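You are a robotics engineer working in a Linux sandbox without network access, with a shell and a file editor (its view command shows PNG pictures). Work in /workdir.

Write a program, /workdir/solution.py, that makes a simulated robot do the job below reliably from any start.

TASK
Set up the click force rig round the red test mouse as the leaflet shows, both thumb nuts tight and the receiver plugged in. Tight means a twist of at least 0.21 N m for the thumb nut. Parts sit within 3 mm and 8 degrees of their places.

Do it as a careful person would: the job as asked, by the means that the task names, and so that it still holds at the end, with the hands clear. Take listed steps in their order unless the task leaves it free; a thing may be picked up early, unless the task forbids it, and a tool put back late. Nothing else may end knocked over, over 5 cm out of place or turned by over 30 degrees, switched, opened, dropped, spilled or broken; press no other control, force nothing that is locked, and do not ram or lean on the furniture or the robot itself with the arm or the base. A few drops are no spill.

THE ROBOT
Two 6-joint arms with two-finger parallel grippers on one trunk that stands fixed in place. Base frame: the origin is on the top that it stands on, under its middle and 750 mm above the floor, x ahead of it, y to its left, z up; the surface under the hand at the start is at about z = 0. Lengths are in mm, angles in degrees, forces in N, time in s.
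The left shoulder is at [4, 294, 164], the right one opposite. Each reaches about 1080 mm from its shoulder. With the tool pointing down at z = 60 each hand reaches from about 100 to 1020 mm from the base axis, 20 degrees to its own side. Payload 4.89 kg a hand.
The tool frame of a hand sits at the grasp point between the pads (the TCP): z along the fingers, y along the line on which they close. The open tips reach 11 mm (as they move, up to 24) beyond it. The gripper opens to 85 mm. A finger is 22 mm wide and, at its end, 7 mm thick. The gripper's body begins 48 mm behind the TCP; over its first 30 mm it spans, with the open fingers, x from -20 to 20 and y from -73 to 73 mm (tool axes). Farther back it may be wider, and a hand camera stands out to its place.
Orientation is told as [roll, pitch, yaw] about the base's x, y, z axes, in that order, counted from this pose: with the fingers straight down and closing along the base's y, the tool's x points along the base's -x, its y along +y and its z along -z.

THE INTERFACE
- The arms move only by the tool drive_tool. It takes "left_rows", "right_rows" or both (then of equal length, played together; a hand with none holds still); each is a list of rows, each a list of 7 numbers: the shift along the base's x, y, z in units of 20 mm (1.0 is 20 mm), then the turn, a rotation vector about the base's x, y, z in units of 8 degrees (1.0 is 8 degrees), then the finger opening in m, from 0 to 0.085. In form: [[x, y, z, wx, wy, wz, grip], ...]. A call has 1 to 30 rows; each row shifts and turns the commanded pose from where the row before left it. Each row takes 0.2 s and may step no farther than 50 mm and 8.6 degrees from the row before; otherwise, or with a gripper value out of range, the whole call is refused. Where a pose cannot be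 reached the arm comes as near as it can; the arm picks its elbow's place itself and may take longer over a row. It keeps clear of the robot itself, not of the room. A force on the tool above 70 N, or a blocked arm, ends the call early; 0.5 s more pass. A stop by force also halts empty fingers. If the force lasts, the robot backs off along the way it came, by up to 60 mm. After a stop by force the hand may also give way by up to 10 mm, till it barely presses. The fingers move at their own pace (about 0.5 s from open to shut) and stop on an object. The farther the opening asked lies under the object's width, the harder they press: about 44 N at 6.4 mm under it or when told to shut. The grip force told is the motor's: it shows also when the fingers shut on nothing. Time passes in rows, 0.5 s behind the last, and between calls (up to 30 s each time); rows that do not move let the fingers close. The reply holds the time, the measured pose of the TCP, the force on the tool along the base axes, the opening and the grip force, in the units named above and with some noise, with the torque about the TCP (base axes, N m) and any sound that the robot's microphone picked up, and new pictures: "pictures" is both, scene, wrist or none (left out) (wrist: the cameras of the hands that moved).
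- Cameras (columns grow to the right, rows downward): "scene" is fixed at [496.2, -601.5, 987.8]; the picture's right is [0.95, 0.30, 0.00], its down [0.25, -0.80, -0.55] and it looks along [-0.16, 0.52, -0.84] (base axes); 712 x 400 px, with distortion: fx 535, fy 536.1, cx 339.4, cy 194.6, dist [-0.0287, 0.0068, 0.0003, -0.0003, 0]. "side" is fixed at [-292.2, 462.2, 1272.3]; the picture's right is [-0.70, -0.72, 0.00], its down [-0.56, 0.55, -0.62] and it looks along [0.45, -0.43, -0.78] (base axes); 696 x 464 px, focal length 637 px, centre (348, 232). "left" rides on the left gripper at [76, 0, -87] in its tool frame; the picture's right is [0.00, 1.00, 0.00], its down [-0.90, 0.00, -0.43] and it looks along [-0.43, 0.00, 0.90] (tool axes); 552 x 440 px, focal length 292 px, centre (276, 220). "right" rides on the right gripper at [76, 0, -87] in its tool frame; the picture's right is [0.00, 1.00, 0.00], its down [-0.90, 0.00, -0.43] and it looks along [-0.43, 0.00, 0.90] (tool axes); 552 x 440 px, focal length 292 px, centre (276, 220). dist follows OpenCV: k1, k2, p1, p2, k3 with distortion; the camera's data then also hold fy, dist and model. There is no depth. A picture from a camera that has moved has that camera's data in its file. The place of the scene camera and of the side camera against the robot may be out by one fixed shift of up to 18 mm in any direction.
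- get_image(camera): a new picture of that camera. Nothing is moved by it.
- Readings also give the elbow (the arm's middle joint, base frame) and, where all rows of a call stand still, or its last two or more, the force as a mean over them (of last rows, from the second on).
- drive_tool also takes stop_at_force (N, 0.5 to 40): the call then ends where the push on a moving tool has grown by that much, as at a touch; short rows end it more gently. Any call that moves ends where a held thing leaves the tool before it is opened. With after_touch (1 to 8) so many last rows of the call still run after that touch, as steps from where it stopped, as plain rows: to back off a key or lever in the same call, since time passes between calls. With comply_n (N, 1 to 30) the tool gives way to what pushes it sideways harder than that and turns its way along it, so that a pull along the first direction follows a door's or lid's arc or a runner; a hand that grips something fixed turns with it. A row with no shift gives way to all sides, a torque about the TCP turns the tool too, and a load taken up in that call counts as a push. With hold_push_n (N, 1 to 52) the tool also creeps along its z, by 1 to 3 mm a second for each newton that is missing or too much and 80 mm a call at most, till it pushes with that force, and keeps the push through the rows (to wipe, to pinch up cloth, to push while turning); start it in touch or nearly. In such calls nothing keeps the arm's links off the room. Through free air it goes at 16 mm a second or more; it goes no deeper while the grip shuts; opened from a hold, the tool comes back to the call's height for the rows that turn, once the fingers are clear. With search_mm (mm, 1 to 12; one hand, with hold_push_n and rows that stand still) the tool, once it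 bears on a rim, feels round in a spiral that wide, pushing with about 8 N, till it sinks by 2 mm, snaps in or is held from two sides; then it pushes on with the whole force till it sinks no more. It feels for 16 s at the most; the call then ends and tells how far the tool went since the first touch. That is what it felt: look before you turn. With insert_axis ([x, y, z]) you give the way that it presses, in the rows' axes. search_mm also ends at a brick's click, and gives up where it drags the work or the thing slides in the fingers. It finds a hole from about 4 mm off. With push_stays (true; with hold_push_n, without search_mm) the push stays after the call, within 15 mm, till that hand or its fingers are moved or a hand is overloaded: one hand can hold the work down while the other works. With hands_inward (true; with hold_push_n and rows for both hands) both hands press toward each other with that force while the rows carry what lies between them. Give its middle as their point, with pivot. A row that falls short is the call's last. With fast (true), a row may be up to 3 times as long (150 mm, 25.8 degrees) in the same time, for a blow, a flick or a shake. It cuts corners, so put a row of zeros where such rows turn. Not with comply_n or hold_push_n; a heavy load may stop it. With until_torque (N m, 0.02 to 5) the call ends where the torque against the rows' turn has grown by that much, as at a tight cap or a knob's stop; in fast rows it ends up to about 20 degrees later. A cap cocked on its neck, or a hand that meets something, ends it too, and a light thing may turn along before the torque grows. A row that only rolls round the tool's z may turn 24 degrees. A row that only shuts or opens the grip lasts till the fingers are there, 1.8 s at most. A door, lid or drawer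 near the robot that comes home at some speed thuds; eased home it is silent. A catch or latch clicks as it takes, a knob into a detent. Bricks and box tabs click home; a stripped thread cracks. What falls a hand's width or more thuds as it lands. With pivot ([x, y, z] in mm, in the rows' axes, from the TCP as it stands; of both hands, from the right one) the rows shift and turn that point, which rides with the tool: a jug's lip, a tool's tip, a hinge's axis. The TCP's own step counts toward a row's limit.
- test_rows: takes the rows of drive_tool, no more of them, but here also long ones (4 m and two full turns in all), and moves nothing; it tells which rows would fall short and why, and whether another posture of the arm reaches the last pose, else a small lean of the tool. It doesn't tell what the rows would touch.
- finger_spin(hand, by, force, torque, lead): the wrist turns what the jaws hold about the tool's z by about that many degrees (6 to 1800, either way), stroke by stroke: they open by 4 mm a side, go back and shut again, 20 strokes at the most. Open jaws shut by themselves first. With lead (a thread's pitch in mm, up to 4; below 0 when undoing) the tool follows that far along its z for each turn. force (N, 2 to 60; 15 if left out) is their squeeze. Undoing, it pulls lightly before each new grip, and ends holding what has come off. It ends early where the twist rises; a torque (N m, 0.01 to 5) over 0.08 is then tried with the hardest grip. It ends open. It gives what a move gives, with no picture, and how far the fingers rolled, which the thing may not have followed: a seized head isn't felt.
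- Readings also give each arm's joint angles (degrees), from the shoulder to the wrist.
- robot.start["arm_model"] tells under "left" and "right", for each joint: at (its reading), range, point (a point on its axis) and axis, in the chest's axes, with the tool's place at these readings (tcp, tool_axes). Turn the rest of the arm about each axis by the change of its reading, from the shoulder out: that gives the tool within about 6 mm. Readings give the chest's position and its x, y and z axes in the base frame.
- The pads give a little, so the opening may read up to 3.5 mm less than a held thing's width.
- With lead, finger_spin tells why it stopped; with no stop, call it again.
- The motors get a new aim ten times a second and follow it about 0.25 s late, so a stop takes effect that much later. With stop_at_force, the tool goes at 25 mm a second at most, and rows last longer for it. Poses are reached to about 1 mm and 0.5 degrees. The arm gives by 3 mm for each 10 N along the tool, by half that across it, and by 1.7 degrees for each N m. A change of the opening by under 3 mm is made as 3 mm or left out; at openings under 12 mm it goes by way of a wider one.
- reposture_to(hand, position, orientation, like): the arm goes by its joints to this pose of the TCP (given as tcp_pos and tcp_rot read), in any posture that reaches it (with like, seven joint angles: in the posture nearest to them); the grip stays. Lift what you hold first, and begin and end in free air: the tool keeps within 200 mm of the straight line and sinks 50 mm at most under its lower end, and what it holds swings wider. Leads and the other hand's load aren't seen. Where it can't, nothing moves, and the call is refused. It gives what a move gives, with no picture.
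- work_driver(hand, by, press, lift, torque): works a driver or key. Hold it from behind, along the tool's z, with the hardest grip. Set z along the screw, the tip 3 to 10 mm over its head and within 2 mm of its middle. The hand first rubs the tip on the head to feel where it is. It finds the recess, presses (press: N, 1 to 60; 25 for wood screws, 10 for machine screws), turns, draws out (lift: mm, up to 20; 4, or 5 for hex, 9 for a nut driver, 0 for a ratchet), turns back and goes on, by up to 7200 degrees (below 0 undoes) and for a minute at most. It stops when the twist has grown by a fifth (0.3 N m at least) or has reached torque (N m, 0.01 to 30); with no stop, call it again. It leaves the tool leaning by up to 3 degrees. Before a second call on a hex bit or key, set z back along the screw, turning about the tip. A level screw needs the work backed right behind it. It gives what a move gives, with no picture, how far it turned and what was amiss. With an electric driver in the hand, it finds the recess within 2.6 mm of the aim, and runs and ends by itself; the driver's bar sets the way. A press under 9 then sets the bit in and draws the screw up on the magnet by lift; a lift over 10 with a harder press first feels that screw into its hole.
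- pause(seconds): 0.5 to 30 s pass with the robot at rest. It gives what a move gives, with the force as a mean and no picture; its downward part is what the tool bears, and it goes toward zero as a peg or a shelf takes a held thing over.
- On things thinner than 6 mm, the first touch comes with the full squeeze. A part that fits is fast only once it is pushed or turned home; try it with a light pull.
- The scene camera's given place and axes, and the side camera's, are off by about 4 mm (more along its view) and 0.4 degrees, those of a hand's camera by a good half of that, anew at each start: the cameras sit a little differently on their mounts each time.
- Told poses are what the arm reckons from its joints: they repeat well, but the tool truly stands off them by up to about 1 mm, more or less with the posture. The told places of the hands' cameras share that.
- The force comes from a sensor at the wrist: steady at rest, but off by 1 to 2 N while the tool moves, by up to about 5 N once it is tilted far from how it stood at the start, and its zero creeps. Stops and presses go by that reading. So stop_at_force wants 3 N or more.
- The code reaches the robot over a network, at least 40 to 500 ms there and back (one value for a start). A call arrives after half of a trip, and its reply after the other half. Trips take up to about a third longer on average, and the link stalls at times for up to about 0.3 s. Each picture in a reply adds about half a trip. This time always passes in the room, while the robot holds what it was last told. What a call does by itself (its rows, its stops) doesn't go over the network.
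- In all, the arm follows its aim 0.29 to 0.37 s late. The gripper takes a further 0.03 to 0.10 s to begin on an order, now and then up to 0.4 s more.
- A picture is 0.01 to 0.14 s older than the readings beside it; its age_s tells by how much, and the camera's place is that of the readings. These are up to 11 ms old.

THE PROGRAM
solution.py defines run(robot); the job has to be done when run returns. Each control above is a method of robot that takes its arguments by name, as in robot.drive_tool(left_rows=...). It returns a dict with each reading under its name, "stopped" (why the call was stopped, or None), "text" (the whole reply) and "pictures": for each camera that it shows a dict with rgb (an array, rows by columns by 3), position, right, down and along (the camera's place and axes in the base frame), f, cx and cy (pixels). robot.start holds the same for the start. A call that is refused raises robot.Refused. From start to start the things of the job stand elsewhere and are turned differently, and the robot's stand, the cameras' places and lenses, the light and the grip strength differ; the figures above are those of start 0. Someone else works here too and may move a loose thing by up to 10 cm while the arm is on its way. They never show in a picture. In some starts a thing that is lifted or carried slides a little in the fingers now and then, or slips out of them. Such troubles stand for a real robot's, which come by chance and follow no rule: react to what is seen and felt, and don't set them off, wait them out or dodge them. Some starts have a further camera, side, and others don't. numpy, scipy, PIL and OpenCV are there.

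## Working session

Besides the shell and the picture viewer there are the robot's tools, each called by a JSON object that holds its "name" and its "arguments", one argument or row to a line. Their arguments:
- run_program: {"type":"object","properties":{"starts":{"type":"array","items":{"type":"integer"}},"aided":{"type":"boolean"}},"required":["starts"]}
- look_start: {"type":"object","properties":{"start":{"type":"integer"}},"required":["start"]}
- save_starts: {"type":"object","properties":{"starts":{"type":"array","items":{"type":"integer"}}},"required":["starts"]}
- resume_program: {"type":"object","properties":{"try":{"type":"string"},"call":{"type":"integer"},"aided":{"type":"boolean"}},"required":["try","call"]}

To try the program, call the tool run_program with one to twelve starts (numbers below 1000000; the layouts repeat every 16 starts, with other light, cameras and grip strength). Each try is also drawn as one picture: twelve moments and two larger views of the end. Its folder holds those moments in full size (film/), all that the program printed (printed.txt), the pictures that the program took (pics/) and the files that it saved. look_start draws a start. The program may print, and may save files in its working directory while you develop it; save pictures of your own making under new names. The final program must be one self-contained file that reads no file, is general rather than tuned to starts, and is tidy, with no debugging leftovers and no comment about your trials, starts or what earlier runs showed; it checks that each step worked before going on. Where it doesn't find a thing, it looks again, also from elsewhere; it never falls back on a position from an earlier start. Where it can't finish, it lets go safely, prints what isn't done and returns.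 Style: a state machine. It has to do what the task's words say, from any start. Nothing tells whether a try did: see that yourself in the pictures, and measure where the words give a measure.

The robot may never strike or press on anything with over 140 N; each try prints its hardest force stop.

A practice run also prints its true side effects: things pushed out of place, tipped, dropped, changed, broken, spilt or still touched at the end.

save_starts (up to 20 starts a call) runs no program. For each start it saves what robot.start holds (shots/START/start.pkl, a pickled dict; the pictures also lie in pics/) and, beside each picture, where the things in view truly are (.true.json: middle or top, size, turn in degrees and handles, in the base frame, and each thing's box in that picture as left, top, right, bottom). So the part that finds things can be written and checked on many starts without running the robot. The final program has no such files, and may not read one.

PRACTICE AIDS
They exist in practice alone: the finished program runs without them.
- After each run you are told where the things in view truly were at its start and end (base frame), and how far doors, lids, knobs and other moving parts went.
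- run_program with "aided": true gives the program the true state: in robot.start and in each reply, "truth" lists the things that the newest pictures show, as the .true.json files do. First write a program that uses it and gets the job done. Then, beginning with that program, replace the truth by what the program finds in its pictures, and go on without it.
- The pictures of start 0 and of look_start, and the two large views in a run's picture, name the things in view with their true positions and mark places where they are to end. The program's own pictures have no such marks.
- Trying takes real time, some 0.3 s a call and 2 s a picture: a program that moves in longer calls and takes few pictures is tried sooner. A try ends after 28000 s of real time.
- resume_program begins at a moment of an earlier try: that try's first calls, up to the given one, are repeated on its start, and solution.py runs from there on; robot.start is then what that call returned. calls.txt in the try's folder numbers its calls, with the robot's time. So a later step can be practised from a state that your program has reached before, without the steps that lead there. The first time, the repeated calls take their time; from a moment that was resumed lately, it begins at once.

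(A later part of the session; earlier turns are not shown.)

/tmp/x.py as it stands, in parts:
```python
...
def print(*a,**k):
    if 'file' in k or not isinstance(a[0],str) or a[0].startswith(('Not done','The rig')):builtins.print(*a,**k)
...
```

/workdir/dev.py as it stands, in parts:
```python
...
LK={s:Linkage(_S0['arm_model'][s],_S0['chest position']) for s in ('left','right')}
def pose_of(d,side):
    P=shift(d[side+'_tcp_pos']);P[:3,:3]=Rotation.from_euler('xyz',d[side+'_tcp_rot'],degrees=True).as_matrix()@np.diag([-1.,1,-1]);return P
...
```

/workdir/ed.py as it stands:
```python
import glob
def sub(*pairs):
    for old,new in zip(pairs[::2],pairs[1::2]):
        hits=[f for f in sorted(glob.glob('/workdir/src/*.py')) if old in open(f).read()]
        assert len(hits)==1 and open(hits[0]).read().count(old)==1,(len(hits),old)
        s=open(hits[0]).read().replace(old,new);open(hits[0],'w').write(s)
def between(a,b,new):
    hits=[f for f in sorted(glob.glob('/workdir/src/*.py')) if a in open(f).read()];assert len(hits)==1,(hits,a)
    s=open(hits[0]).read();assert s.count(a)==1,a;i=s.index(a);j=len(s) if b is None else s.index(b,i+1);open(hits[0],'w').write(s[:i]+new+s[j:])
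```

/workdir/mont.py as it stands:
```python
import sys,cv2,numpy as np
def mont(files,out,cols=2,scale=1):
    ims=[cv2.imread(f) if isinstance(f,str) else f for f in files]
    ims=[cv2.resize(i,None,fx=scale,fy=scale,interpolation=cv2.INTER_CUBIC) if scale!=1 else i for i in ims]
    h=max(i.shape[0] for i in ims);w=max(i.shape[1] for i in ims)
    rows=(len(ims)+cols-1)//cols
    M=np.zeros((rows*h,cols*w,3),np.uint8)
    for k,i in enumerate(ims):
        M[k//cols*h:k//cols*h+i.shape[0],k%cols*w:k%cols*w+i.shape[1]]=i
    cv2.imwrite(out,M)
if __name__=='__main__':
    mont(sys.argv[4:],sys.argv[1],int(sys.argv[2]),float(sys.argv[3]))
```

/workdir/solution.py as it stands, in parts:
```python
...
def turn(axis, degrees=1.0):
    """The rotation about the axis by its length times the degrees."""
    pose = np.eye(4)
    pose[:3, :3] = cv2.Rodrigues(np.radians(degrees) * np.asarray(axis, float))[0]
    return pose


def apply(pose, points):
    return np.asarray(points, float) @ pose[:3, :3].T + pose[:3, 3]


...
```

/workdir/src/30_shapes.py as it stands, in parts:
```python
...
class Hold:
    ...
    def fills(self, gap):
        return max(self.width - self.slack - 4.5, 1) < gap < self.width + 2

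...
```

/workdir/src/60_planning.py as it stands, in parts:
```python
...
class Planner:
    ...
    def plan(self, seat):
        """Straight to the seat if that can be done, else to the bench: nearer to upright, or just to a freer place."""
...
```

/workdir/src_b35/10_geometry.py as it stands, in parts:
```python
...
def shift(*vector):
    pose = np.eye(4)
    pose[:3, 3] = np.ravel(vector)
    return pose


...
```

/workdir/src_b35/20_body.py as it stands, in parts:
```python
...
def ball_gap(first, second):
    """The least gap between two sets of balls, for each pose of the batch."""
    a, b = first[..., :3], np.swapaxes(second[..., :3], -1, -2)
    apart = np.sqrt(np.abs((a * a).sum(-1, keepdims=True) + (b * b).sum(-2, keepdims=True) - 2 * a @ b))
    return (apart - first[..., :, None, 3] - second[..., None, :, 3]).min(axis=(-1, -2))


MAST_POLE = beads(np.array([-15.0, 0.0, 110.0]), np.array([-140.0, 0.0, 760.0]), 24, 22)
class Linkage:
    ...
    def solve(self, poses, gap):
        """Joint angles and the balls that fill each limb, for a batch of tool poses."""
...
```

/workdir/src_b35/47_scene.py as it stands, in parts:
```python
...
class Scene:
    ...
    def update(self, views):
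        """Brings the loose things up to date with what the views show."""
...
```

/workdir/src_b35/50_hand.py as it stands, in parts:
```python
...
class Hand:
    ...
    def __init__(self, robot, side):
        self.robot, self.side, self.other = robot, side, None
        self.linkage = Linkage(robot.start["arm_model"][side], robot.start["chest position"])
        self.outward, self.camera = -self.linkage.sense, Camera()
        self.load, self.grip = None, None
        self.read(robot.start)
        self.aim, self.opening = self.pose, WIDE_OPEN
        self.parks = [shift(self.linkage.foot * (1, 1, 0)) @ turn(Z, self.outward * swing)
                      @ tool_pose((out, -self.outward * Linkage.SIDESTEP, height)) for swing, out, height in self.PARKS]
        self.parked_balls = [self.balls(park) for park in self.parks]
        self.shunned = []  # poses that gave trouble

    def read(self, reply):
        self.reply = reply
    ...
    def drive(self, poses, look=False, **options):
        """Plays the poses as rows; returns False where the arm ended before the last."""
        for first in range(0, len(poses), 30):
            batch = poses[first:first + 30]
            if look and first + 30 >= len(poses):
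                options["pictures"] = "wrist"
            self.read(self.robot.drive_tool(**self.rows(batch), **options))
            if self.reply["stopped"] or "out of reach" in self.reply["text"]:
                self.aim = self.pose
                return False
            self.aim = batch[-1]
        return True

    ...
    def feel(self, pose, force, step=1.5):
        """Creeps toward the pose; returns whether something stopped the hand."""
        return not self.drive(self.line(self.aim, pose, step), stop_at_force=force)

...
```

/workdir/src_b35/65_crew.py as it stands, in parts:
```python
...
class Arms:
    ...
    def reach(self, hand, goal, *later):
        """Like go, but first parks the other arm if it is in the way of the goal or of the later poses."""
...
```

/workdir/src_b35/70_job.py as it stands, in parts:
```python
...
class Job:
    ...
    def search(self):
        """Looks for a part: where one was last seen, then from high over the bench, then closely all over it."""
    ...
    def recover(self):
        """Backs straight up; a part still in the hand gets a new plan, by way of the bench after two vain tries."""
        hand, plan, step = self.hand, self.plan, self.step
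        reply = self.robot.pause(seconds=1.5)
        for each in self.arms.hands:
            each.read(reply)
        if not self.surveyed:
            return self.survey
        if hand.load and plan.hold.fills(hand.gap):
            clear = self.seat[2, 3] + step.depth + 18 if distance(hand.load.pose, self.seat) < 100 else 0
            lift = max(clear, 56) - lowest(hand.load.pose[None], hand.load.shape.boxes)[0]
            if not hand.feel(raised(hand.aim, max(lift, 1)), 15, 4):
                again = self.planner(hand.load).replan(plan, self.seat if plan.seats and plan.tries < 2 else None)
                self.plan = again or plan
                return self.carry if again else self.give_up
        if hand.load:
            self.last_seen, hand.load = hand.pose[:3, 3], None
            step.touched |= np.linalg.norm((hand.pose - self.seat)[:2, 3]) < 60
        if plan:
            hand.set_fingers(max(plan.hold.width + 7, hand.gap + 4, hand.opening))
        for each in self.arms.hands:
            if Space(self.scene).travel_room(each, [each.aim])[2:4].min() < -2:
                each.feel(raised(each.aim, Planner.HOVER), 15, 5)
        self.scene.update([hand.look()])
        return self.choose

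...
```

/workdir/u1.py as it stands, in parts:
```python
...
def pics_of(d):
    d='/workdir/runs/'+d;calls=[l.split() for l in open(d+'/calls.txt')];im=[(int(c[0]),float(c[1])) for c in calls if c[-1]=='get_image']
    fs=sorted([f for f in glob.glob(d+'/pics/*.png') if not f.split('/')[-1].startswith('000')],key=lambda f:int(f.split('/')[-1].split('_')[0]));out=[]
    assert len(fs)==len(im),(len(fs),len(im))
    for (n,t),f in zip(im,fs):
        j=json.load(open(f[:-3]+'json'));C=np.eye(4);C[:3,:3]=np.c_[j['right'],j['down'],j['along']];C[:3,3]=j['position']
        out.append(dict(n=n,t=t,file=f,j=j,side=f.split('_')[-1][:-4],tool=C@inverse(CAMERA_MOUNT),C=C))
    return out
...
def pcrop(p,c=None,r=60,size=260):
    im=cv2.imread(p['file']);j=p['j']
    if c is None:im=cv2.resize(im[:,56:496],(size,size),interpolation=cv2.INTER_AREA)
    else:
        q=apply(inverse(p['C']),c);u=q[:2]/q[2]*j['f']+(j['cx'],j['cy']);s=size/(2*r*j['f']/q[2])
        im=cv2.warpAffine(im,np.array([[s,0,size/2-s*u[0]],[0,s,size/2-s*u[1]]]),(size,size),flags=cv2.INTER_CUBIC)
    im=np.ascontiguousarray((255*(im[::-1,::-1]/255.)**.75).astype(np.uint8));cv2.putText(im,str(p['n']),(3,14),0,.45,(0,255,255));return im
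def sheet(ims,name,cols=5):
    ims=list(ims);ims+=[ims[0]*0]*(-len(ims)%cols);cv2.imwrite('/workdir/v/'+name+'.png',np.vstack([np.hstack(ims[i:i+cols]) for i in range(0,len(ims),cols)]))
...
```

```bash
cd /workdir && export OMP_NUM_THREADS=1 && cat > u2.py <<'EOF'
from dev import *
def gaps(e,side):
    o='left' if side=='right' else 'right';A=LK[side].solve(pose_of(e,side)[None],e[side+'_finger_gap'])[1];B=LK[o].solve(pose_of(e,o)[None],e[o+'_finger_gap'])[1]
    g={a+'/o'+b:float(ball_gap(A[a],B[b])[0]) for a in A for b in B};g.update({a+'/mast':float(ball_gap(A[a],MAST_POLE)[0]) for a in A})
    g.update({a+'/'+b:float(ball_gap(A[a],A[b])[0]) for a,b in [('wrist','shoulder'),('wrist','upper'),('hand','shoulder'),('hand','upper'),('hand','fore')]})
    return ' '.join('%s %.0f'%(k,g[k]) for k in sorted(g,key=g.get)[:3])
if __name__=='__main__':
  r=pickle.load(open('runs/037_start1603/r.pkl','rb'))
  for z in (26,42,48,60,84,99):r['left_tcp_pos'][2]=z;print(z,gaps(r,'left'))
  for f in sorted(glob.glob('runs/0[123]*/log.pkl')):
    L=pickle.load(open(f,'rb'));seen=set()
    for i,(n,kw,e) in enumerate(L):
        m=re.search(r'(left|right) hand out of reach[^(]*\(row \d+: ([^;]*);',e.get('text',''))
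        if m and m[2] not in seen:seen.add(m[2]);print(f[5:-8],i,m[1][0],m[2][-24:],e[m[1]+'_tcp_pos'],e[m[1]+'_finger_gap'],e[m[1]+'_finger_force'],gaps(e,m[1]))
EOF
python u2.py 2>&1 | tail -40
```

```text
26 hand/oshoulder 45 hand/oupper 76 upper/mast 107
42 hand/oshoulder 45 hand/oupper 76 upper/mast 108
48 hand/oshoulder 46 hand/oupper 76 upper/mast 108
60 hand/oshoulder 47 hand/oupper 78 upper/mast 110
84 hand/oshoulder 46 hand/oupper 71 upper/mast 113
99 hand/oshoulder 47 hand/oupper 69 upper/mast 115
018_start14 754 l would meet the other arm [323.1, 568.0, 361.8] 28.4 0.1 upper/owrist 44 upper/ohand 95 hand/fore 109
026_start43 776 r would meet the other arm [149.4, 131.1, 200.5] 28.8 0.0 wrist/oupper 38 hand/fore 77 hand/oupper 82
035_start54 140 r ld meet the robot's body [20.0, 71.4, 60.6] 42.9 0.0 hand/mast 48 wrist/oshoulder 75 upper/mast 80
```

```bash
cd /workdir && cat src/*.py | grep -v '# DEV$' > solution.py && cat >> solution.py <<'EOF'

def run(robot):
    import re
    foot=np.array([4,-294,0.]);nut=np.array([144,-337,8.])
    for ang in (-17,10,45):
        out=apply(turn(Z,ang),X);res=[]
        for z in (8,25,45,70,100,140):
            a=foot+200*out+z*Z
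            rows=[[3,0,0,0,0,0,.0205],[*((a-nut-60*X)/20).tolist(),0,0,0,.0205]]+[[*(-out*4/20).tolist(),0,0,0,.0205]]*25
            t=robot.test_rows(left_rows=rows)['text'];m=re.search(r'\(row (\d+): ([^;]*);',t)
            res.append((z,m and 200-4*(int(m[1])-2),m and m[2][-9:]))
        print(ang,res)
EOF
```

```text
(no output)
```

{"name": "resume_program", "arguments": {
  "try": "036_start1603",
  "call": 414,
  "aided": true
}}

```text
start 1603: the program ran to its end; ended at 963 s after 18 calls; force stops 0; side effects: wr nut is still touched; picture: runs/038_start1603/film.png
truly, at the start (base frame, mm): locating pin middle [441.0, 105.0, 14.0], turned -110.0 degrees; locating pin middle [423.0, 312.0, 14.0], turned 7.0 degrees; locating pin middle [141.0, 76.0, 14.0], turned -21.0 degrees; locating pin middle [131.0, 213.0, 14.0], turned 89.0 degrees; red test mouse middle [363.0, 68.0, 16.0], turned 82.0 degrees; guide bridge middle [424.0, -276.0, 6.0], turned -79.0 degrees; spacer middle [145.0, 167.0, 20.0], turned -1.0 degrees; guide bush middle [158.0, 249.0, 10.0], turned 37.0 degrees; plunger middle [70.0, 151.0, 8.0], turned 32.0 degrees; ring weight middle [254.0, -424.0, 9.0], turned 77.0 degrees; spacer middle [378.0, 158.0, 20.0], turned -152.0 degrees; guide bush middle [268.0, 337.0, 10.0], turned 81.0 degrees; plunger middle [167.0, -146.0, 8.0], turned -53.0 degrees; ring weight middle [362.0, -314.0, 9.0], turned -75.0 degrees; red receiver middle [278.0, -293.0, 26.0], turned -73.0 degrees; thumb nut middle [507.0, -312.0, 8.0], turned 109.0 degrees
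truly, at the end (base frame, mm): locating pin middle [352.0, -106.0, 19.0], turned -141.0 degrees; locating pin middle [262.0, -108.0, 19.0], turned 111.0 degrees; red test mouse middle [307.0, -80.0, 30.0], turned -90.0 degrees; guide bridge middle [335.0, -80.0, 60.0], turned -90.0 degrees; plunger middle [70.0, 151.0, 8.0], turned 32.0 degrees; ring weight middle [254.0, -424.0, 9.0], turned 77.0 degrees; guide bush middle [268.0, 337.0, 10.0], turned 81.0 degrees; plunger middle [167.0, -146.0, 8.0], turned -53.0 degrees; ring weight middle [362.0, -314.0, 9.0], turned -75.0 degrees; red receiver middle [272.0, -158.0, 38.0], turned -90.0 degrees; thumb nut middle [335.0, -2.0, 73.0], turned 86.0 degrees; thumb nut middle [144.0, -337.0, 8.0], turned 54.0 degrees; receiver block middle [278.0, -293.0, 10.0], turned -73.0 degrees; white battery cover middle [360.0, -595.0, 15.0], turned -85.0 degrees; leaflet middle [570.0, -27.0, 133.0], turned -90.0 degrees; parts holder middle [230.0, -715.0, 14.0], turned -90.0 degrees
-17 [(8, 108, "ot's body"), (25, 140, "ot's body"), (45, 140, "ot's body"), (70, 124, "ot's body"), (100, 112, 'other arm'), (140, 112, 'other arm')]
10 [(8, None, None), (25, None, None), (45, None, None), (70, None, None), (100, 100, 'other arm'), (140, 112, 'other arm')]
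45 [(8, None, None), (25, None, None), (45, None, None), (70, None, None), (100, None, None), (140, 100, 'other arm')]
```

```bash
cd /workdir && export OMP_NUM_THREADS=1 && python - <<'EOF'
from ed import *
sub('''        self.shunned = []  # poses that gave trouble
''','''        self.shunned = []  # poses that gave trouble
        self.balked = False  # the robot, to keep clear of itself, cut the last move short
''','''            if self.reply["stopped"] or "out of reach" in self.reply["text"]:
''','''            self.balked = "out of reach" in self.reply["text"]
            if self.reply["stopped"] or self.balked:
''','''        if hand.load and plan.hold.fills(hand.gap):
            clear =''','''        if hand.load and plan.hold.fills(hand.gap):
            if hand.balked:
                hand.feel(shift(apply(turn(Z, 80 * np.sin(2.4 * step.failures)), 20 * X)) @ hand.aim, 4, 2)
            clear =''')
EOF
python u1.py 036_start1606 600 1490
```

```text
601l 312,-4,162 y-89 l45 | 607l 313,-189,94 y-90 l45 | 609l 369,-189,93 y-89 l45 | 616l 341,-190,89 y-89 l45 | 619l 255,41,178 y-122 l0 | 621l 303,11,178 y-122 l0 | 624l 309,19,178 y38 l0 | 626l 275,63,178 y38 l0 | 629r 288,41,170 y-270 l3 | 638r 346,222,88 y-270 l0 | 640r 318,222,89 y-270 l0 | 648r 317,222,87 y-270 l0 | 651r 313,41,160 y85 l0 | 653r 256,46,160 y85 l0 | 656r 287,65,160 y-205 l0 | 658r 263,13,160 y-205 l0 | 663r 284,36,111 y75 l0 | 670r 314,29,169 y75 l3 | 672r 260,43,171 y75 l3 | 675r 312,13,161 y86 l0 | 677r 257,17,161 y86 l0 | 680r 286,35,161 y-204 l0 | 682r 263,-16,161 y-204 l0 | 689r 282,2,112 y39 l0 | 696r 306,-23,170 y39 l3 | 698r 270,20,173 y39 l3 | 700r 286,37,154 y56 l1 | 709r 281,36,152 y-34 l0 | 720r 286,1,153 y-236 l-1 | 730r 282,2,154 y34 l0 | 739r 342,-180,86 y31 l0 | 745r 341,-181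,28 y31 l0 | 749r 309,20,155 y61 l0 | 751r 259,47,156 y61 l0 | 761r 297,7,179 y9 l0 | 763r 290,63,179 y9 l0 | 766r 279,62,178 y-192 l0 | 768r 268,7,178 y-192 l0 | 770r 289,37,170 y90 l3 | 779r 369,-176,88 y-269 l0 | 781r 312,-177,88 y-269 l0 | 788r 341,-178,87 y-269 l0 | 791r 298,9,160 y9 l0 | 793r 289,64,160 y9 l0 | 796r 313,38,160 y79 l0 | 798r 258,49,160 y79 l0 | 803r 287,36,112 y35 l0 | 811r 301,14,172 y35 l0 | 813r 268,61,170 y35 l0 | 816r 301,-20,161 y16 l0 | 818r 286,34,161 y16 l0 | 821r 313,12,160 y86 l0 | 823r 257,16,160 y86 l0 | 829r 283,3,112 y-270 l0 | 836r 317,2,169 y-270 l-3 | 838r 260,2,172 y-270 l-3 | 840r 287,38,153 y56 l1 | 851r 281,38,152 y-35 l0 | 860r 286,2,153 y-236 l-1 | 868r 281,2,152 y33 l0 | 877r 341,-181,86 y31 l0 | 883r 342,-181,28 y31 l0 | 887r 308,20,155 y61 l0 | 889r 260,48,155 y61 l0 | 914r 308,20,155 y61 l0 | 916r 260,48,155 y61 l0 | 926r 264,13,179 y-62 l0 | 928r 313,39,179 y-62 l0 | 931r 311,48,179 y-262 l0 | 933r 255,41,178 y-262 l0 | 935r 318,222,86 y-269 l0 | 941r 317,221,29 y-269 l0 | 945r 312,5,156 y-269 l0 | 947r 255,5,156 y-269 l0 | 958r 271,-21,178 y-48 l0 | 960r 312,16,178 y-48 l0 | 963r 306,24,178 y-248 l0 | 965r 254,3,178 y-248 l0 | 968r 247,-8,164 y-41 l0 | 970r 283,34,165 y-41 l0 | 973r 285,8,165 y49 l0 | 975r 243,45,165 y49 l0 | 978r 269,46,164 y-221 l0 | 980r 233,4,164 y-221 l0 | 983r 263,9,177 y-60 l0 | 985r 312,38,177 y-60 l0 | 988r 309,46,177 y-260 l0 | 990r 253,37,177 y-260 l0 | 992r 274,27,169 y89 l-6 | 1001r 345,222,86 y-269 l0 | 1003r 317,222,86 y-269 l0 | 1011r 317,222,87 y-269 l0 | 1014r 268,-20,178 y-48 l0 | 1016r 311,17,179 y-48 l0 | 1019r 305,25,179 y-248 l0 | 1021r 252,4,178 y-248 l0 | 1023r 283,4,171 y89 l1 | 1032r 369,-182,89 y-270 l0 | 1034r 313,-183,89 y-270 l0 | 1041r 341,-182,87 y-269 l0 | 1044r 313,36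,161 y75 l0 | 1046r 258,51,160 y75 l0 | 1049r 292,62,160 y-215 l0 | 1051r 259,16,160 y-215 l0 | 1057r 280,30,111 y47 l-15 | 1064r 307,20,171 y46 l-2 | 1066r 267,59,171 y46 l-2 | 1069r 285,66,161 y-203 l0 | 1071r 264,13,160 y-203 l0 | 1073r 275,39,160 y-203 l0 | 1075r 254,-13,160 y-203 l0 | 1078r 303,31,160 y-236 l0 | 1080r 255,-1,161 y-236 l0 | 1087r 285,5,111 y-270 l0 | 1094r 316,1,169 y-270 l-6 | 1096r 259,1,171 y-270 l-6 | 1098r 287,37,153 y55 l1 | 1107r 281,37,153 y-34 l0 | 1119r 285,1,154 y-236 l-1 | 1130r 282,2,151 y34 l0 | 1140r 340,-180,86 y31 l0 | 1145r 342,-180,28 y31 l0 | 1149r 308,20,154 y61 l0 | 1151r 260,48,155 y61 l0 | 1165r 291,5,178 y-5 l0 | 1167r 296,61,178 y-5 l0 | 1170r 286,64,178 y-206 l0 | 1172r 262,13,177 y-206 l0 | 1174r 287,39,170 y89 l2 | 1183r 368,-178,89 y-270 l0 | 1185r 311,-179,90 y-270 l0 | 1193r 342,-178,89 y-269 l0 | 1196r 311,21,161 y46 l0 | 1198r 270,61,160 y46 l0 | 1201r 306,55,160 y-245 l0 | 1203r 255,31,160 y-245 l0 | 1209r 285,36,113 y-225 l0 | 1217r 309,61,169 y-225 l1 | 1219r 270,21,173 y-225 l1 | 1221r 290,41,170 y-225 l1 | 1223r 251,1,175 y-225 l1 | 1226r 299,32,161 y-227 l0 | 1228r 257,-6,161 y-227 l0 | 1234r 284,3,112 y-225 l0 | 1241r 304,21,170 y-225 l-4 | 1243r 265,-18,170 y-225 l-4 | 1245r 285,38,154 y56 l1 | 1256r 283,37,153 y-214 l0 | 1266r 286,1,153 y-236 l-1 | 1274r 281,2,153 y34 l0 | 1281r 341,-179,86 y30 l0 | 1287r 342,-179,28 y30 l0 | 1291r 308,20,155 y60 l0 | 1293r 259,48,155 y60 l0 | 1308r 295,5,178 y0 l0 | 1310r 294,62,177 y0 l0 | 1313r 284,64,178 y-200 l0 | 1315r 265,11,177 y-200 l0 | 1317r 292,34,170 y90 l-2 | 1326r 369,-178,87 y-270 l0 | 1328r 313,-178,87 y-270 l0 | 1335r 340,-178,87 y-269 l0 | 1338r 306,13,160 y27 l0 | 1340r 280,64,161 y27 l0 | 1343r 310,47,160 y-263 l0 | 1345r 255,41,160 y-263 l0 | 1351r 284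,35,112 y-44 l15 | 1358r 266,23,173 y-45 l9 | 1360r 305,63,169 y-44 l9 | 1363r 299,-21,161 y11 l0 | 1365r 288,35,160 y11 l0 | 1368r 314,10,161 y81 l0 | 1370r 258,19,161 y81 l0 | 1375r 284,5,109 y-90 l0 | 1382r 260,2,171 y-90 l3 | 1384r 316,2,169 y-90 l3 | 1386r 287,39,154 y56 l1 | 1394r 282,37,154 y-34 l0 | 1402r 286,0,153 y-236 l-1 | 1411r 281,2,152 y34 l0 | 1420r 340,-180,85 y31 l0 | 1426r 340,-179,28 y31 l0 | 1431r 340,-180,118 y30 l0 | 1433r 317,221,85 y31 l0 | 1438r 317,220,29 y31 l0 | 1442r 308,20,156 y61 l0 | 1444r 259,48,155 y61 l0 | 1456r 261,16,177 y-72 l0 | 1458r 314,33,177 y-72 l0 | 1461r 312,42,177 y88 l0 | 1463r 256,44,177 y88 l0 | 1465r 288,39,170 y90 l4 | 1474r 347,222,89 y-270 l0 | 1476r 318,221,90 y-270 l0 | 1484r 317,223,88 y-270 l0
```

```bash
cd /workdir && export OMP_NUM_THREADS=1 && python u1.py 036_start1606 470 600; cat > u3.py <<'EOF'
from u1 import *
P={p['n']:p for p in pics_of(sys.argv[1])};c=eval(sys.argv[2])
sheet([pcrop(P[n],c,float(sys.argv[3]),250) for n in eval(sys.argv[4])],'u3')
EOF
python u3.py 036_start1606 "(285,20,80)" 42 "[696,700,709,749,751,761,763,766,768,770,887,926,931,958,963,1149,1165,1170,1308,1313]"
```

```text
477r 288,10,173 y31 l-36 | 479r 259,58,170 y31 l-36 | 482l 333,333,86 y81 l41 | 487l 333,333,27 y81 l41 | 491l 302,-20,164 y61 l-40 | 493l 252,8,165 y60 l-39 | 502l 307,-24,167 y61 l-42 | 504l 258,3,171 y60 l-42 | 506l 286,40,151 y-124 l-1 | 515l 282,39,152 y-33 l0 | 527l 286,3,152 y-56 l1 | 537l 283,3,152 y34 l0 | 545l 154,-103,84 y30 l0 | 549l 153,-101,27 y30 l0 | 553l 260,21,154 y-59 l0 | 555l 309,49,153 y-59 l0 | 565l 255,41,178 y-122 l0 | 567l 302,12,178 y-122 l0 | 570l 310,19,177 y38 l0 | 572l 275,63,177 y38 l0 | 575l -1,-83,84 y-90 l45 | 581l -1,-85,27 y-90 l45 | 585l 256,-4,154 y-90 l45 | 587l 312,-3,154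 y-89 l45 | 592l 256,-5,162 y-90 l45 | 594l 312,-4,163 y-89 l45 | 599l 256,-5,162 y-90 l45
```

View /workdir/v/u3.png

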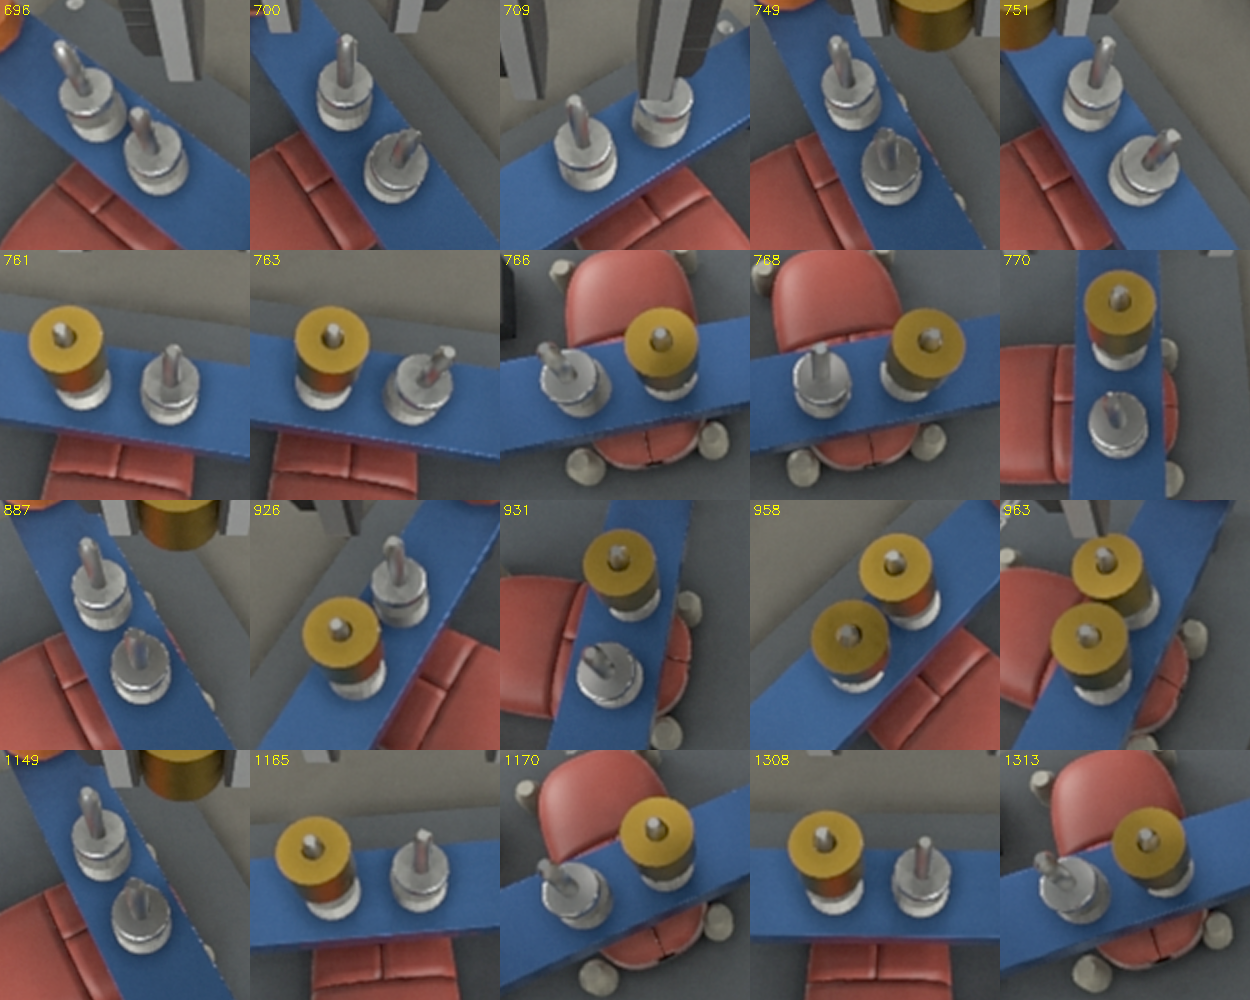

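```bash
cd /workdir && export OMP_NUM_THREADS=1 && sed -n 1,135p src/40_vision.py
```

```text
# ---------------------------------------------------------------------------- fitting shapes to pictures

@dataclass
class Camera:
    """What has been learnt about a hand's camera: how it sits off its told place, and its colour cast."""
    mount_error: np.ndarray = field(default_factory=lambda: np.zeros(6))
    offsets: list = field(default_factory=list)
    tints: list = field(default_factory=list)


class View:
    """A picture of a hand's camera, with the part of it that the robot leaves clear."""

    def __init__(self, picture, camera, tcp, gap, robot_balls=()):
        self.focal, self.middle = float(picture["f"]), np.array([picture["cx"], picture["cy"]]) - 0.5
        image = cv2.GaussianBlur(picture["rgb"].astype(np.float32), (0, 0), 0.6) + 6
        if len(camera.tints) < 5:
            camera.tints.append(np.median((image / image.mean(axis=2, keepdims=True))[:260:4, ::4], axis=(0, 1)))
        self.image = image / np.median(camera.tints, axis=0)
        told = shift(picture["position"])
        told[:3, :3] = Rotation.from_matrix(np.array([picture[key] for key in ("right", "down", "along")]).T).as_matrix()
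        camera.offsets.append((told @ inverse(CAMERA_MOUNT))[:3, 3] - tcp)
        self.tool = shift(-np.median(camera.offsets, axis=0)) @ told @ inverse(CAMERA_MOUNT)
        self.gap, self.robot_balls = gap, robot_balls
        self.place(camera.mount_error)
        self.mask_robot()

    def place(self, mount_error):
        """Sets the camera's pose, in the frame of the arm's own readings."""
        self.pose = self.tool @ CAMERA_MOUNT @ shift(mount_error[:3]) @ turn(mount_error[3:])
        self.eye = self.pose[:3, 3]

    def mask_robot(self):
        clear = np.ones(self.image.shape[:2], np.uint8)
        for low, high in hand_boxes(self.gap)[:-2]:
            self.fill(clear, apply(self.tool, box_corners(np.maximum(low, (-99, -99, -100)), high)), 0)
        for *centre, radius in self.robot_balls:
            if self.depth(centre) > radius + 20:
                across = np.linalg.svd([centre - self.eye])[2][1:]
                self.fill(clear, centre + circle(1.15 * radius, count=12)[:, :2] @ across, 0)
        self.clear = cv2.erode(clear, np.ones((3, 3), np.uint8), borderValue=0)

    def moved_with_hand(self, other):
        """This picture as if taken from where the other was, which is right for what the hand holds."""
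        view = copy.copy(self)
        view.tool, view.pose, view.eye = other.tool, other.pose, other.eye
        return view

    def depth(self, points):
        return (np.asarray(points) - self.eye) @ self.pose[:3, 2]

    def scale(self, point):
        """Pixels for each mm at the point."""
        return self.focal / max(self.depth(point), 20.0)

    def project(self, points):
        local = (np.asarray(points) - self.eye) @ self.pose[:3, :3]
        return local[..., :2] / np.maximum(local[..., 2:], 5.0) * self.focal + self.middle

    def on_level(self, pixels, z):
        """Where the pixels' rays meet a level plane."""
        flat = (np.asarray(pixels, float) - self.middle) / self.focal
        rays = flat @ self.pose[:3, :2].T + self.pose[:3, 2]
        return self.eye + rays * (z - self.eye[2]) / np.minimum(rays[..., 2:], -1e-3)

    def shows(self, pixels):
        rows, columns = self.clear.shape
        at = np.clip(np.round(pixels), 0, (columns - 1, rows - 1)).astype(int)
        return self.clear[at[..., 1], at[..., 0]] > 0

    def overlooks(self, point, radius=0.0):
        """Whether the place lies in the picture, near and steeply enough under the camera to be made out."""
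        ray, reach = np.subtract(point, self.eye), self.middle + radius * self.scale(point)
        return np.linalg.norm(ray) < min(520, -1.6 * ray[2]) and (np.abs(self.project(point) - self.middle) < reach).all()

    def covers(self, things, pixel):
        return hidden(self.eye, self.on_level([pixel], -50.0), things)[0]

    def fill(self, canvas, points, value):
        hull = cv2.convexHull(np.round(self.project(points)).astype(np.int32))
        cv2.fillConvexPoly(canvas, hull, value)

    def cover(self, solids, margin=0):
        """The pixels that these convex solids, each given by its points, take up."""
        canvas = np.zeros_like(self.clear)
        for points in solids:
            self.fill(canvas, points, 1)
        return (cv2.dilate(canvas, np.ones((2 * margin + 1,) * 2, np.uint8)) if margin else canvas).view(bool)

    def silhouette(self, things, margin=0):
        return self.cover([apply(thing.pose, piece.points) for thing in things for piece in thing.shape.pieces], margin)

    def painted_share(self, thing, others=()):
        """How much of a part's visible surface shows its paint, as a share (up to 1) of what is to be expected."""
        rows, columns = np.nonzero(self.silhouette([thing]) & self.clear.view(bool))
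        pixels = np.c_[columns, rows][::len(rows) // 300 + 1]
        if len(pixels) and others:
            rays, back = self.on_level(pixels, self.eye[2] - 1), inverse(thing.pose)
            depths = np.min([piece.entry(apply(back, self.eye), apply(back, rays)) for piece in thing.shape.pieces], axis=0)
            hit = np.isfinite(depths)
            pixels = pixels[hit][~hidden(self.eye, self.eye + (rays[hit] - self.eye) * depths[hit, None], others)]
        shown = self.paints[PARTS[thing.kind].paint][pixels[:, 1], pixels[:, 0]]
        return min(1.0, np.count_nonzero(shown) / (len(shown) + 1) / (0.12 if thing.kind == "pin" else 0.3))

    def sample(self, pixels):
        return cv2.remap(self.image, pixels.astype(np.float32), None, cv2.INTER_CUBIC, borderMode=cv2.BORDER_REPLICATE)

    def paints(self):
        """For each paint, how strongly (0 to 4) each pixel shows it."""
        hue, saturation, _ = cv2.split(cv2.cvtColor(self.image.astype(np.float32) / 255, cv2.COLOR_RGB2HSV))
        light = np.log(self.image.mean(axis=2))
        window = np.ones((int(36 * self.focal / (self.eye[2] - 20)) | 1,) * 2, np.uint8)
        grey, vivid = saturation < 0.3, np.digitize(saturation, (0.38,))
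        usual = cv2.medianBlur((light * 40).astype(np.uint8), min(2 * len(window) + 1, 201)) / 40
        bright = cv2.morphologyEx(light, cv2.MORPH_TOPHAT, window)
        maps = {"white": grey * (bright > 0.22) * (1 + np.digitize(np.minimum(bright, light - usual + 0.08), (0.22, 0.45, 0.8))),
                "black": grey * np.digitize(cv2.morphologyEx(light, cv2.MORPH_BLACKHAT, window), (0.3, 0.6, 1.0))}
        for paint, middle, spread in (("red", -3, 13), ("orange", 20, 10), ("brass", 45, 15), ("blue", 218, 20)):
            maps[paint] = (np.abs(wrapped(hue - middle)) < spread) * (saturation > 0.48 if paint == "blue" else vivid)
        return {paint: (strength * self.clear).astype(np.uint8) for paint, strength in maps.items()}


def in_line(eye, thing, other, margin):
    """Whether the other thing may hide some of the thing from the eye."""
    sight, offset = thing.centre - eye, other.centre - eye
    share = np.clip(offset @ sight / (sight @ sight), 0, 1)
    return np.linalg.norm(offset - share * sight) < other.shape.radius + thing.shape.radius + margin


def hidden(eye, points, things):
    covered = np.zeros(len(points), bool)
    directions = unit(points - eye)
    for thing in things:
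        to_centre = thing.centre - eye
```

```bash
cd /workdir && export OMP_NUM_THREADS=1 && python u1.py 036_start1606 0 48; echo; python u1.py 036_start1605 520 861; echo; python u1.py 036_start1601 440 1181
```

```text
6l 329,469,260 y-270 l10 | 8l 329,259,260 y90 l10 | 10l 148,110,259 y0 l10 | 12l 338,40,260 y0 l10 | 15r 329,-471,261 y-90 l10 | 17r 329,-261,260 y-90 l10 | 19r 148,-112,261 y0 l10 | 21r 338,-42,260 y0 l10 | 23r 259,-20,151 y-85 l0 | 25r 296,23,121 y5 l0 | 27r 253,60,151 y-265 l0 | 29r 216,17,121 y-175 l0 | 31r 472,-262,241 y0 l10 | 34l 217,20,149 y-181 l0 | 36l 257,-21,119 y-91 l0 | 38l 298,19,149 y-1 l0 | 40l 258,59,119 y89 l0 | 42l 471,301,240 y0 l10 | 44l 388,88,94 y0 l0

525r 386,-64,112 y-75 l0 | 532r 362,-69,173 y-75 l-3 | 534r 416,-55,171 y-75 l-3 | 537r 413,-98,162 y64 l0 | 539r 362,-73,162 y64 l0 | 542r 396,-68,162 y-226 l0 | 544r 356,-107,161 y-226 l0 | 551r 386,-96,112 y75 l0 | 558r 417,-106,170 y75 l-2 | 560r 363,-92,173 y75 l-2 | 562r 387,-62,154 y56 l1 | 571r 384,-62,153 y-34 l0 | 579r 386,-99,153 y-56 l1 | 587r 383,-98,152 y34 l0 | 595r 180,-82,85 y30 l0 | 601r 179,-80,28 y30 l0 | 605r 408,-80,155 y60 l0 | 607r 359,-52,155 y60 l0 | 619r 381,-96,179 y-25 l0 | 621r 404,-45,179 y-25 l0 | 624r 396,-40,179 y-225 l0 | 626r 357,-80,179 y-225 l0 | 630l 286,-309,83 y-60 l0 | 635l 287,-311,27 y-60 l0 | 640l 351,-168,131 y-80 l0 | 643l 288,-245,86 y42 l-35 | 648l 287,-246,27 y43 l-35 | 654l 361,-117,153 y-75 l55 | 656l 415,-102,153 y-75 l55 | 661l 360,-116,151 y-75 l55 | 663l 414,-102,151 y-75 l55 | 671l 324,417,264 y12 l1 | 674r 379,-96,179 y-25 l0 | 676r 402,-46,179 y-25 l0 | 679r 395,-40,178 y-225 l0 | 681r 355,-79,179 y-225 l0 | 684l 387,-62,171 y-90 l-1 | 693l 150,-78,88 y-90 l0 | 695l 206,-78,88 y-90 l0 | 703l 179,-79,89 y-90 l0 | 706l 360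,-83,160 y-73 l0 | 708l 414,-67,159 y-73 l0 | 711l 393,-94,159 y-3 l0 | 713l 396,-39,160 y-3 l0 | 719l 385,-64,111 y-90 l0 | 726l 361,-62,170 y-90 l-3 | 728l 416,-62,168 y-90 l-3 | 731l 357,-108,159 y-84 l0 | 733l 413,-102,159 y-84 l0 | 736l 387,-125,159 y-14 l0 | 738l 401,-71,160 y-14 l0 | 744l 383,-96,110 y-60 l0 | 751l 362,-112,169 y-60 l4 | 753l 411,-84,169 y-60 l4 | 755l 386,-61,152 y-124 l-1 | 763l 383,-62,152 y-34 l0 | 772l 387,-99,151 y-56 l1 | 781l 382,-98,152 y34 l0 | 791l 178,-82,84 y30 l0 | 795l 178,-82,27 y30 l0 | 799l 360,-81,154 y-60 l0 | 801l 408,-53,154 y-60 l0 | 812l 362,-46,177 y-153 l0 | 814l 387,-95,177 y-153 l0 | 817l 397,-94,177 y7 l0 | 819l 389,-38,178 y7 l0 | 821l 265,429,84 y30 l45 | 823l 269,414,95 y-20 l0 | 825l 266,429,84 y30 l45 | 831l 267,430,27 y30 l45 | 835l 407,-117,153 y75 l-45 | 837l 353,-103,153 y75 l-45 | 848l 363,-72,177 y-155 l0 | 850l 386,-124,177 y-155 l0 | 853l 396,-122,176 y5 l0 | 855l 392,-66,177 y5 l0 | 858l 334,-68,163 y-135 l0 | 860l 373,-108,163 y-135 l0

443r 159,225,30 y14 l-30 | 447r 367,-120,165 y-60 l51 | 449r 416,-91,165 y-60 l51 | 454r 368,-120,166 y-60 l48 | 456r 416,-92,166 y-60 l48 | 461r 414,186,90 y14 l-33 | 463r 399,241,90 y14 l-33 | 471r 408,211,86 y14 l-33 | 474r 415,-96,151 y68 l0 | 476r 362,-76,152 y68 l0 | 478r 388,-86,152 y68 l0 | 480r 336,-66,151 y68 l0 | 483r 395,-38,162 y-219 l0 | 485r 359,-82,161 y-219 l0 | 492r 385,-64,112 y-225 l0 | 499r 408,-40,169 y-225 l1 | 501r 369,-79,173 y-225 l1 | 503r 405,212,88 y-166 l41 | 508r 408,210,29 y-165 l41 | 512r 408,-115,166 y75 l-40 | 514r 353,-101,165 y75 l-40 | 523r 412,-118,170 y75 l-43 | 525r 357,-104,173 y75 l-43 | 527r 386,-61,154 y56 l1 | 534r 382,-61,153 y-34 l0 | 543r 386,-98,153 y-56 l1 | 550r 382,-97,153 y34 l0 | 560l 283,-411,87 y-60 l0 | 566l 284,-414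,27 y-60 l0 | 570l 360,-79,154 y-60 l0 | 572l 409,-51,154 y-60 l0 | 582l 356,-57,178 y-123 l0 | 584l 402,-88,178 y-123 l0 | 587l 409,-81,178 y37 l-1 | 589l 375,-36,179 y37 l-1 | 593l 182,-220,86 y-120 l0 | 599l 185,-221,27 y-120 l0 | 605l 355,-94,154 y-90 l1 | 607l 411,-94,154 y-90 l1 | 619l 356,-86,177 y-125 l0 | 621l 402,-119,177 y-125 l0 | 624l 408,-111,177 y35 l0 | 626l 376,-66,177 y35 l0 | 628l 384,-101,170 y-90 l4 | 637l 152,-81,88 y-90 l0 | 639l 208,-81,87 y-90 l0 | 646l 180,-81,87 y-90 l0 | 649l 356,-58,177 y-123 l0 | 651l 403,-88,177 y-123 l0 | 654l 410,-81,177 y37 l0 | 656l 376,-36,177 y37 l0 | 658l 386,-62,171 y-90 l0 | 666l 371,-277,88 y-90 l0 | 668l 427,-278,87 y-90 l0 | 676l 399,-277,88 y-90 l0 | 679l 361,-83,160 y-73 l0 | 681l 415,-66,159 y-73 l0 | 684l 392,-93,159 y-3 l0 | 686l 396,-37,159 y-3 l0 | 691l 385,-64,111 y60 l0 | 698l 411,-76,169 y60 l4 | 700l 362,-48,169 y60 l4 | 703l 361,-111,160 y-75 l0 | 705l 415,-97,159 y-75 l0 | 708l 392,-123,160 y-5 l0 | 710l 397,-67,159 y-5 l0 | 717l 383,-95,112 y-75 l0 | 725l 361,-103,171 y-75 l3 | 727l 415,-88,170 y-75 l3 | 729l 386,-60,152 y-124 l-1 | 741l 382,-61,152 y-34 l0 | 753l 387,-98,152 y-56 l1 | 761l 382,-97,152 y34 l0 | 769l 179,-79,85 y30 l0 | 775l 180,-79,27 y30 l0 | 779l 361,-78,154 y-60 l0 | 781l 409,-50,153 y-60 l0 | 793l 358,-78,178 y-83 l0 | 795l 414,-72,178 y-83 l0 | 798l 415,-62,179 y77 l0 | 800l 360,-49,178 y77 l0 | 802l 390,-60,172 y-90 l-4 | 812l 152,-77,85 y-90 l0 | 814l 208,-77,85 y-90 l0 | 822l 181,-78,88 y-90 l0 | 825l 377,-94,159 y-35 l0 | 827l 409,-48,159 y-35 l0 | 830l 408,-83,159 y36 l0 | 832l 375,-38,159 y36 l0 | 839l 383,-63,110 y-45 l0 | 846l 369,-79,171 y-45 l-1 | 848l 408,-39,167 y-45 l-1 | 851l 376,-121,160 y-36 l0 | 853l 409,-75,160 y-36 l0 | 856l 408,-110,160 y33 l-1 | 858l 377,-63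,160 y34 l0 | 864l 384,-96,111 y-60 l0 | 872l 362,-113,171 y-60 l4 | 874l 410,-84,170 y-60 l4 | 876l 387,-62,154 y-124 l-1 | 887l 382,-63,152 y-34 l0 | 895l 386,-98,152 y-56 l1 | 903l 383,-98,152 y34 l0 | 910l 181,-80,84 y30 l0 | 915l 180,-80,27 y30 l0 | 919l 359,-80,154 y-60 l0 | 921l 408,-51,154 y-60 l0 | 932l 356,-62,179 y-117 l0 | 934l 405,-87,178 y-117 l0 | 937l 412,-79,178 y43 l0 | 939l 374,-39,179 y43 l0 | 941l 392,-60,170 y-90 l-4 | 950l 151,-77,86 y-90 l0 | 952l 208,-77,86 y-90 l0 | 959l 180,-77,87 y-90 l0 | 962l 381,-95,159 y-27 l0 | 964l 406,-45,159 y-27 l0 | 967l 410,-79,159 y44 l0 | 969l 372,-38,159 y44 l0 | 975l 384,-63,110 y-105 l0 | 982l 360,-54,170 y-105 l-5 | 984l 414,-69,168 y-105 l-5 | 987l 396,-91,160 y5 l0 | 989l 392,-35,160 y5 l0 | 995l 387,-56,110 y-100 l0 | 1002l 360,-54,172 y-100 l3 | 1004l 414,-64,170 y-100 l3 | 1007l 388,-96,160 y-13 l0 | 1009l 400,-41,160 y-13 l0 | 1015l 385,-57,110 y-86 l0 | 1022l 360,-63,171 y-86 l2 | 1024l 416,-59,169 y-86 l2 | 1027l 397,-91,159 y6 l0 | 1029l 392,-36,159 y6 l0 | 1035l 381,-54,112 y-63 l0 | 1043l 362,-69,173 y-64 l6 | 1045l 413,-44,169 y-64 l6 | 1048l 379,-124,161 y-28 l0 | 1050l 407,-74,161 y-28 l0 | 1053l 410,-109,161 y42 l0 | 1055l 373,-67,160 y42 l0 | 1061l 371,-89,110 y-22 l0 | 1068l 374,-126,172 y-22 l19 | 1070l 395,-73,174 y-22 l19 | 1072l 386,-62,151 y-124 l0 | 1082l 383,-62,152 y-34 l0 | 1092l 387,-98,152 y-56 l1 | 1102l 383,-97,153 y34 l0 | 1110l 179,-77,84 y30 l1 | 1116l 180,-79,27 y30 l0 | 1120l 361,-80,154 y-60 l0 | 1122l 409,-51,154 y-60 l0 | 1133l 366,-42,178 y-162 l0 | 1135l 383,-95,177 y-162 l0 | 1138l 392,-94,177 y-2 l0 | 1140l 395,-38,178 y-2 l0 | 1142l 398,-279,85 y0 l0 | 1146l 398,-279,27 y0 l0 | 1150l 356,-93,154 y-90 l0 | 1152l 412,-94,155 y-90 l0 | 1163l 358,-106,177 y-85 l0 | 1165l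 413,-101,176 y-85 l0 | 1168l 414,-91,176 y75 l0 | 1170l 360,-76,177 y75 l0 | 1173l 333,-66,163 y-136 l0 | 1175l 373,-106,163 y-136 l0 | 1178l 347,-105,164 y-46 l0 | 1180l 386,-66,164 y-46 l0
```

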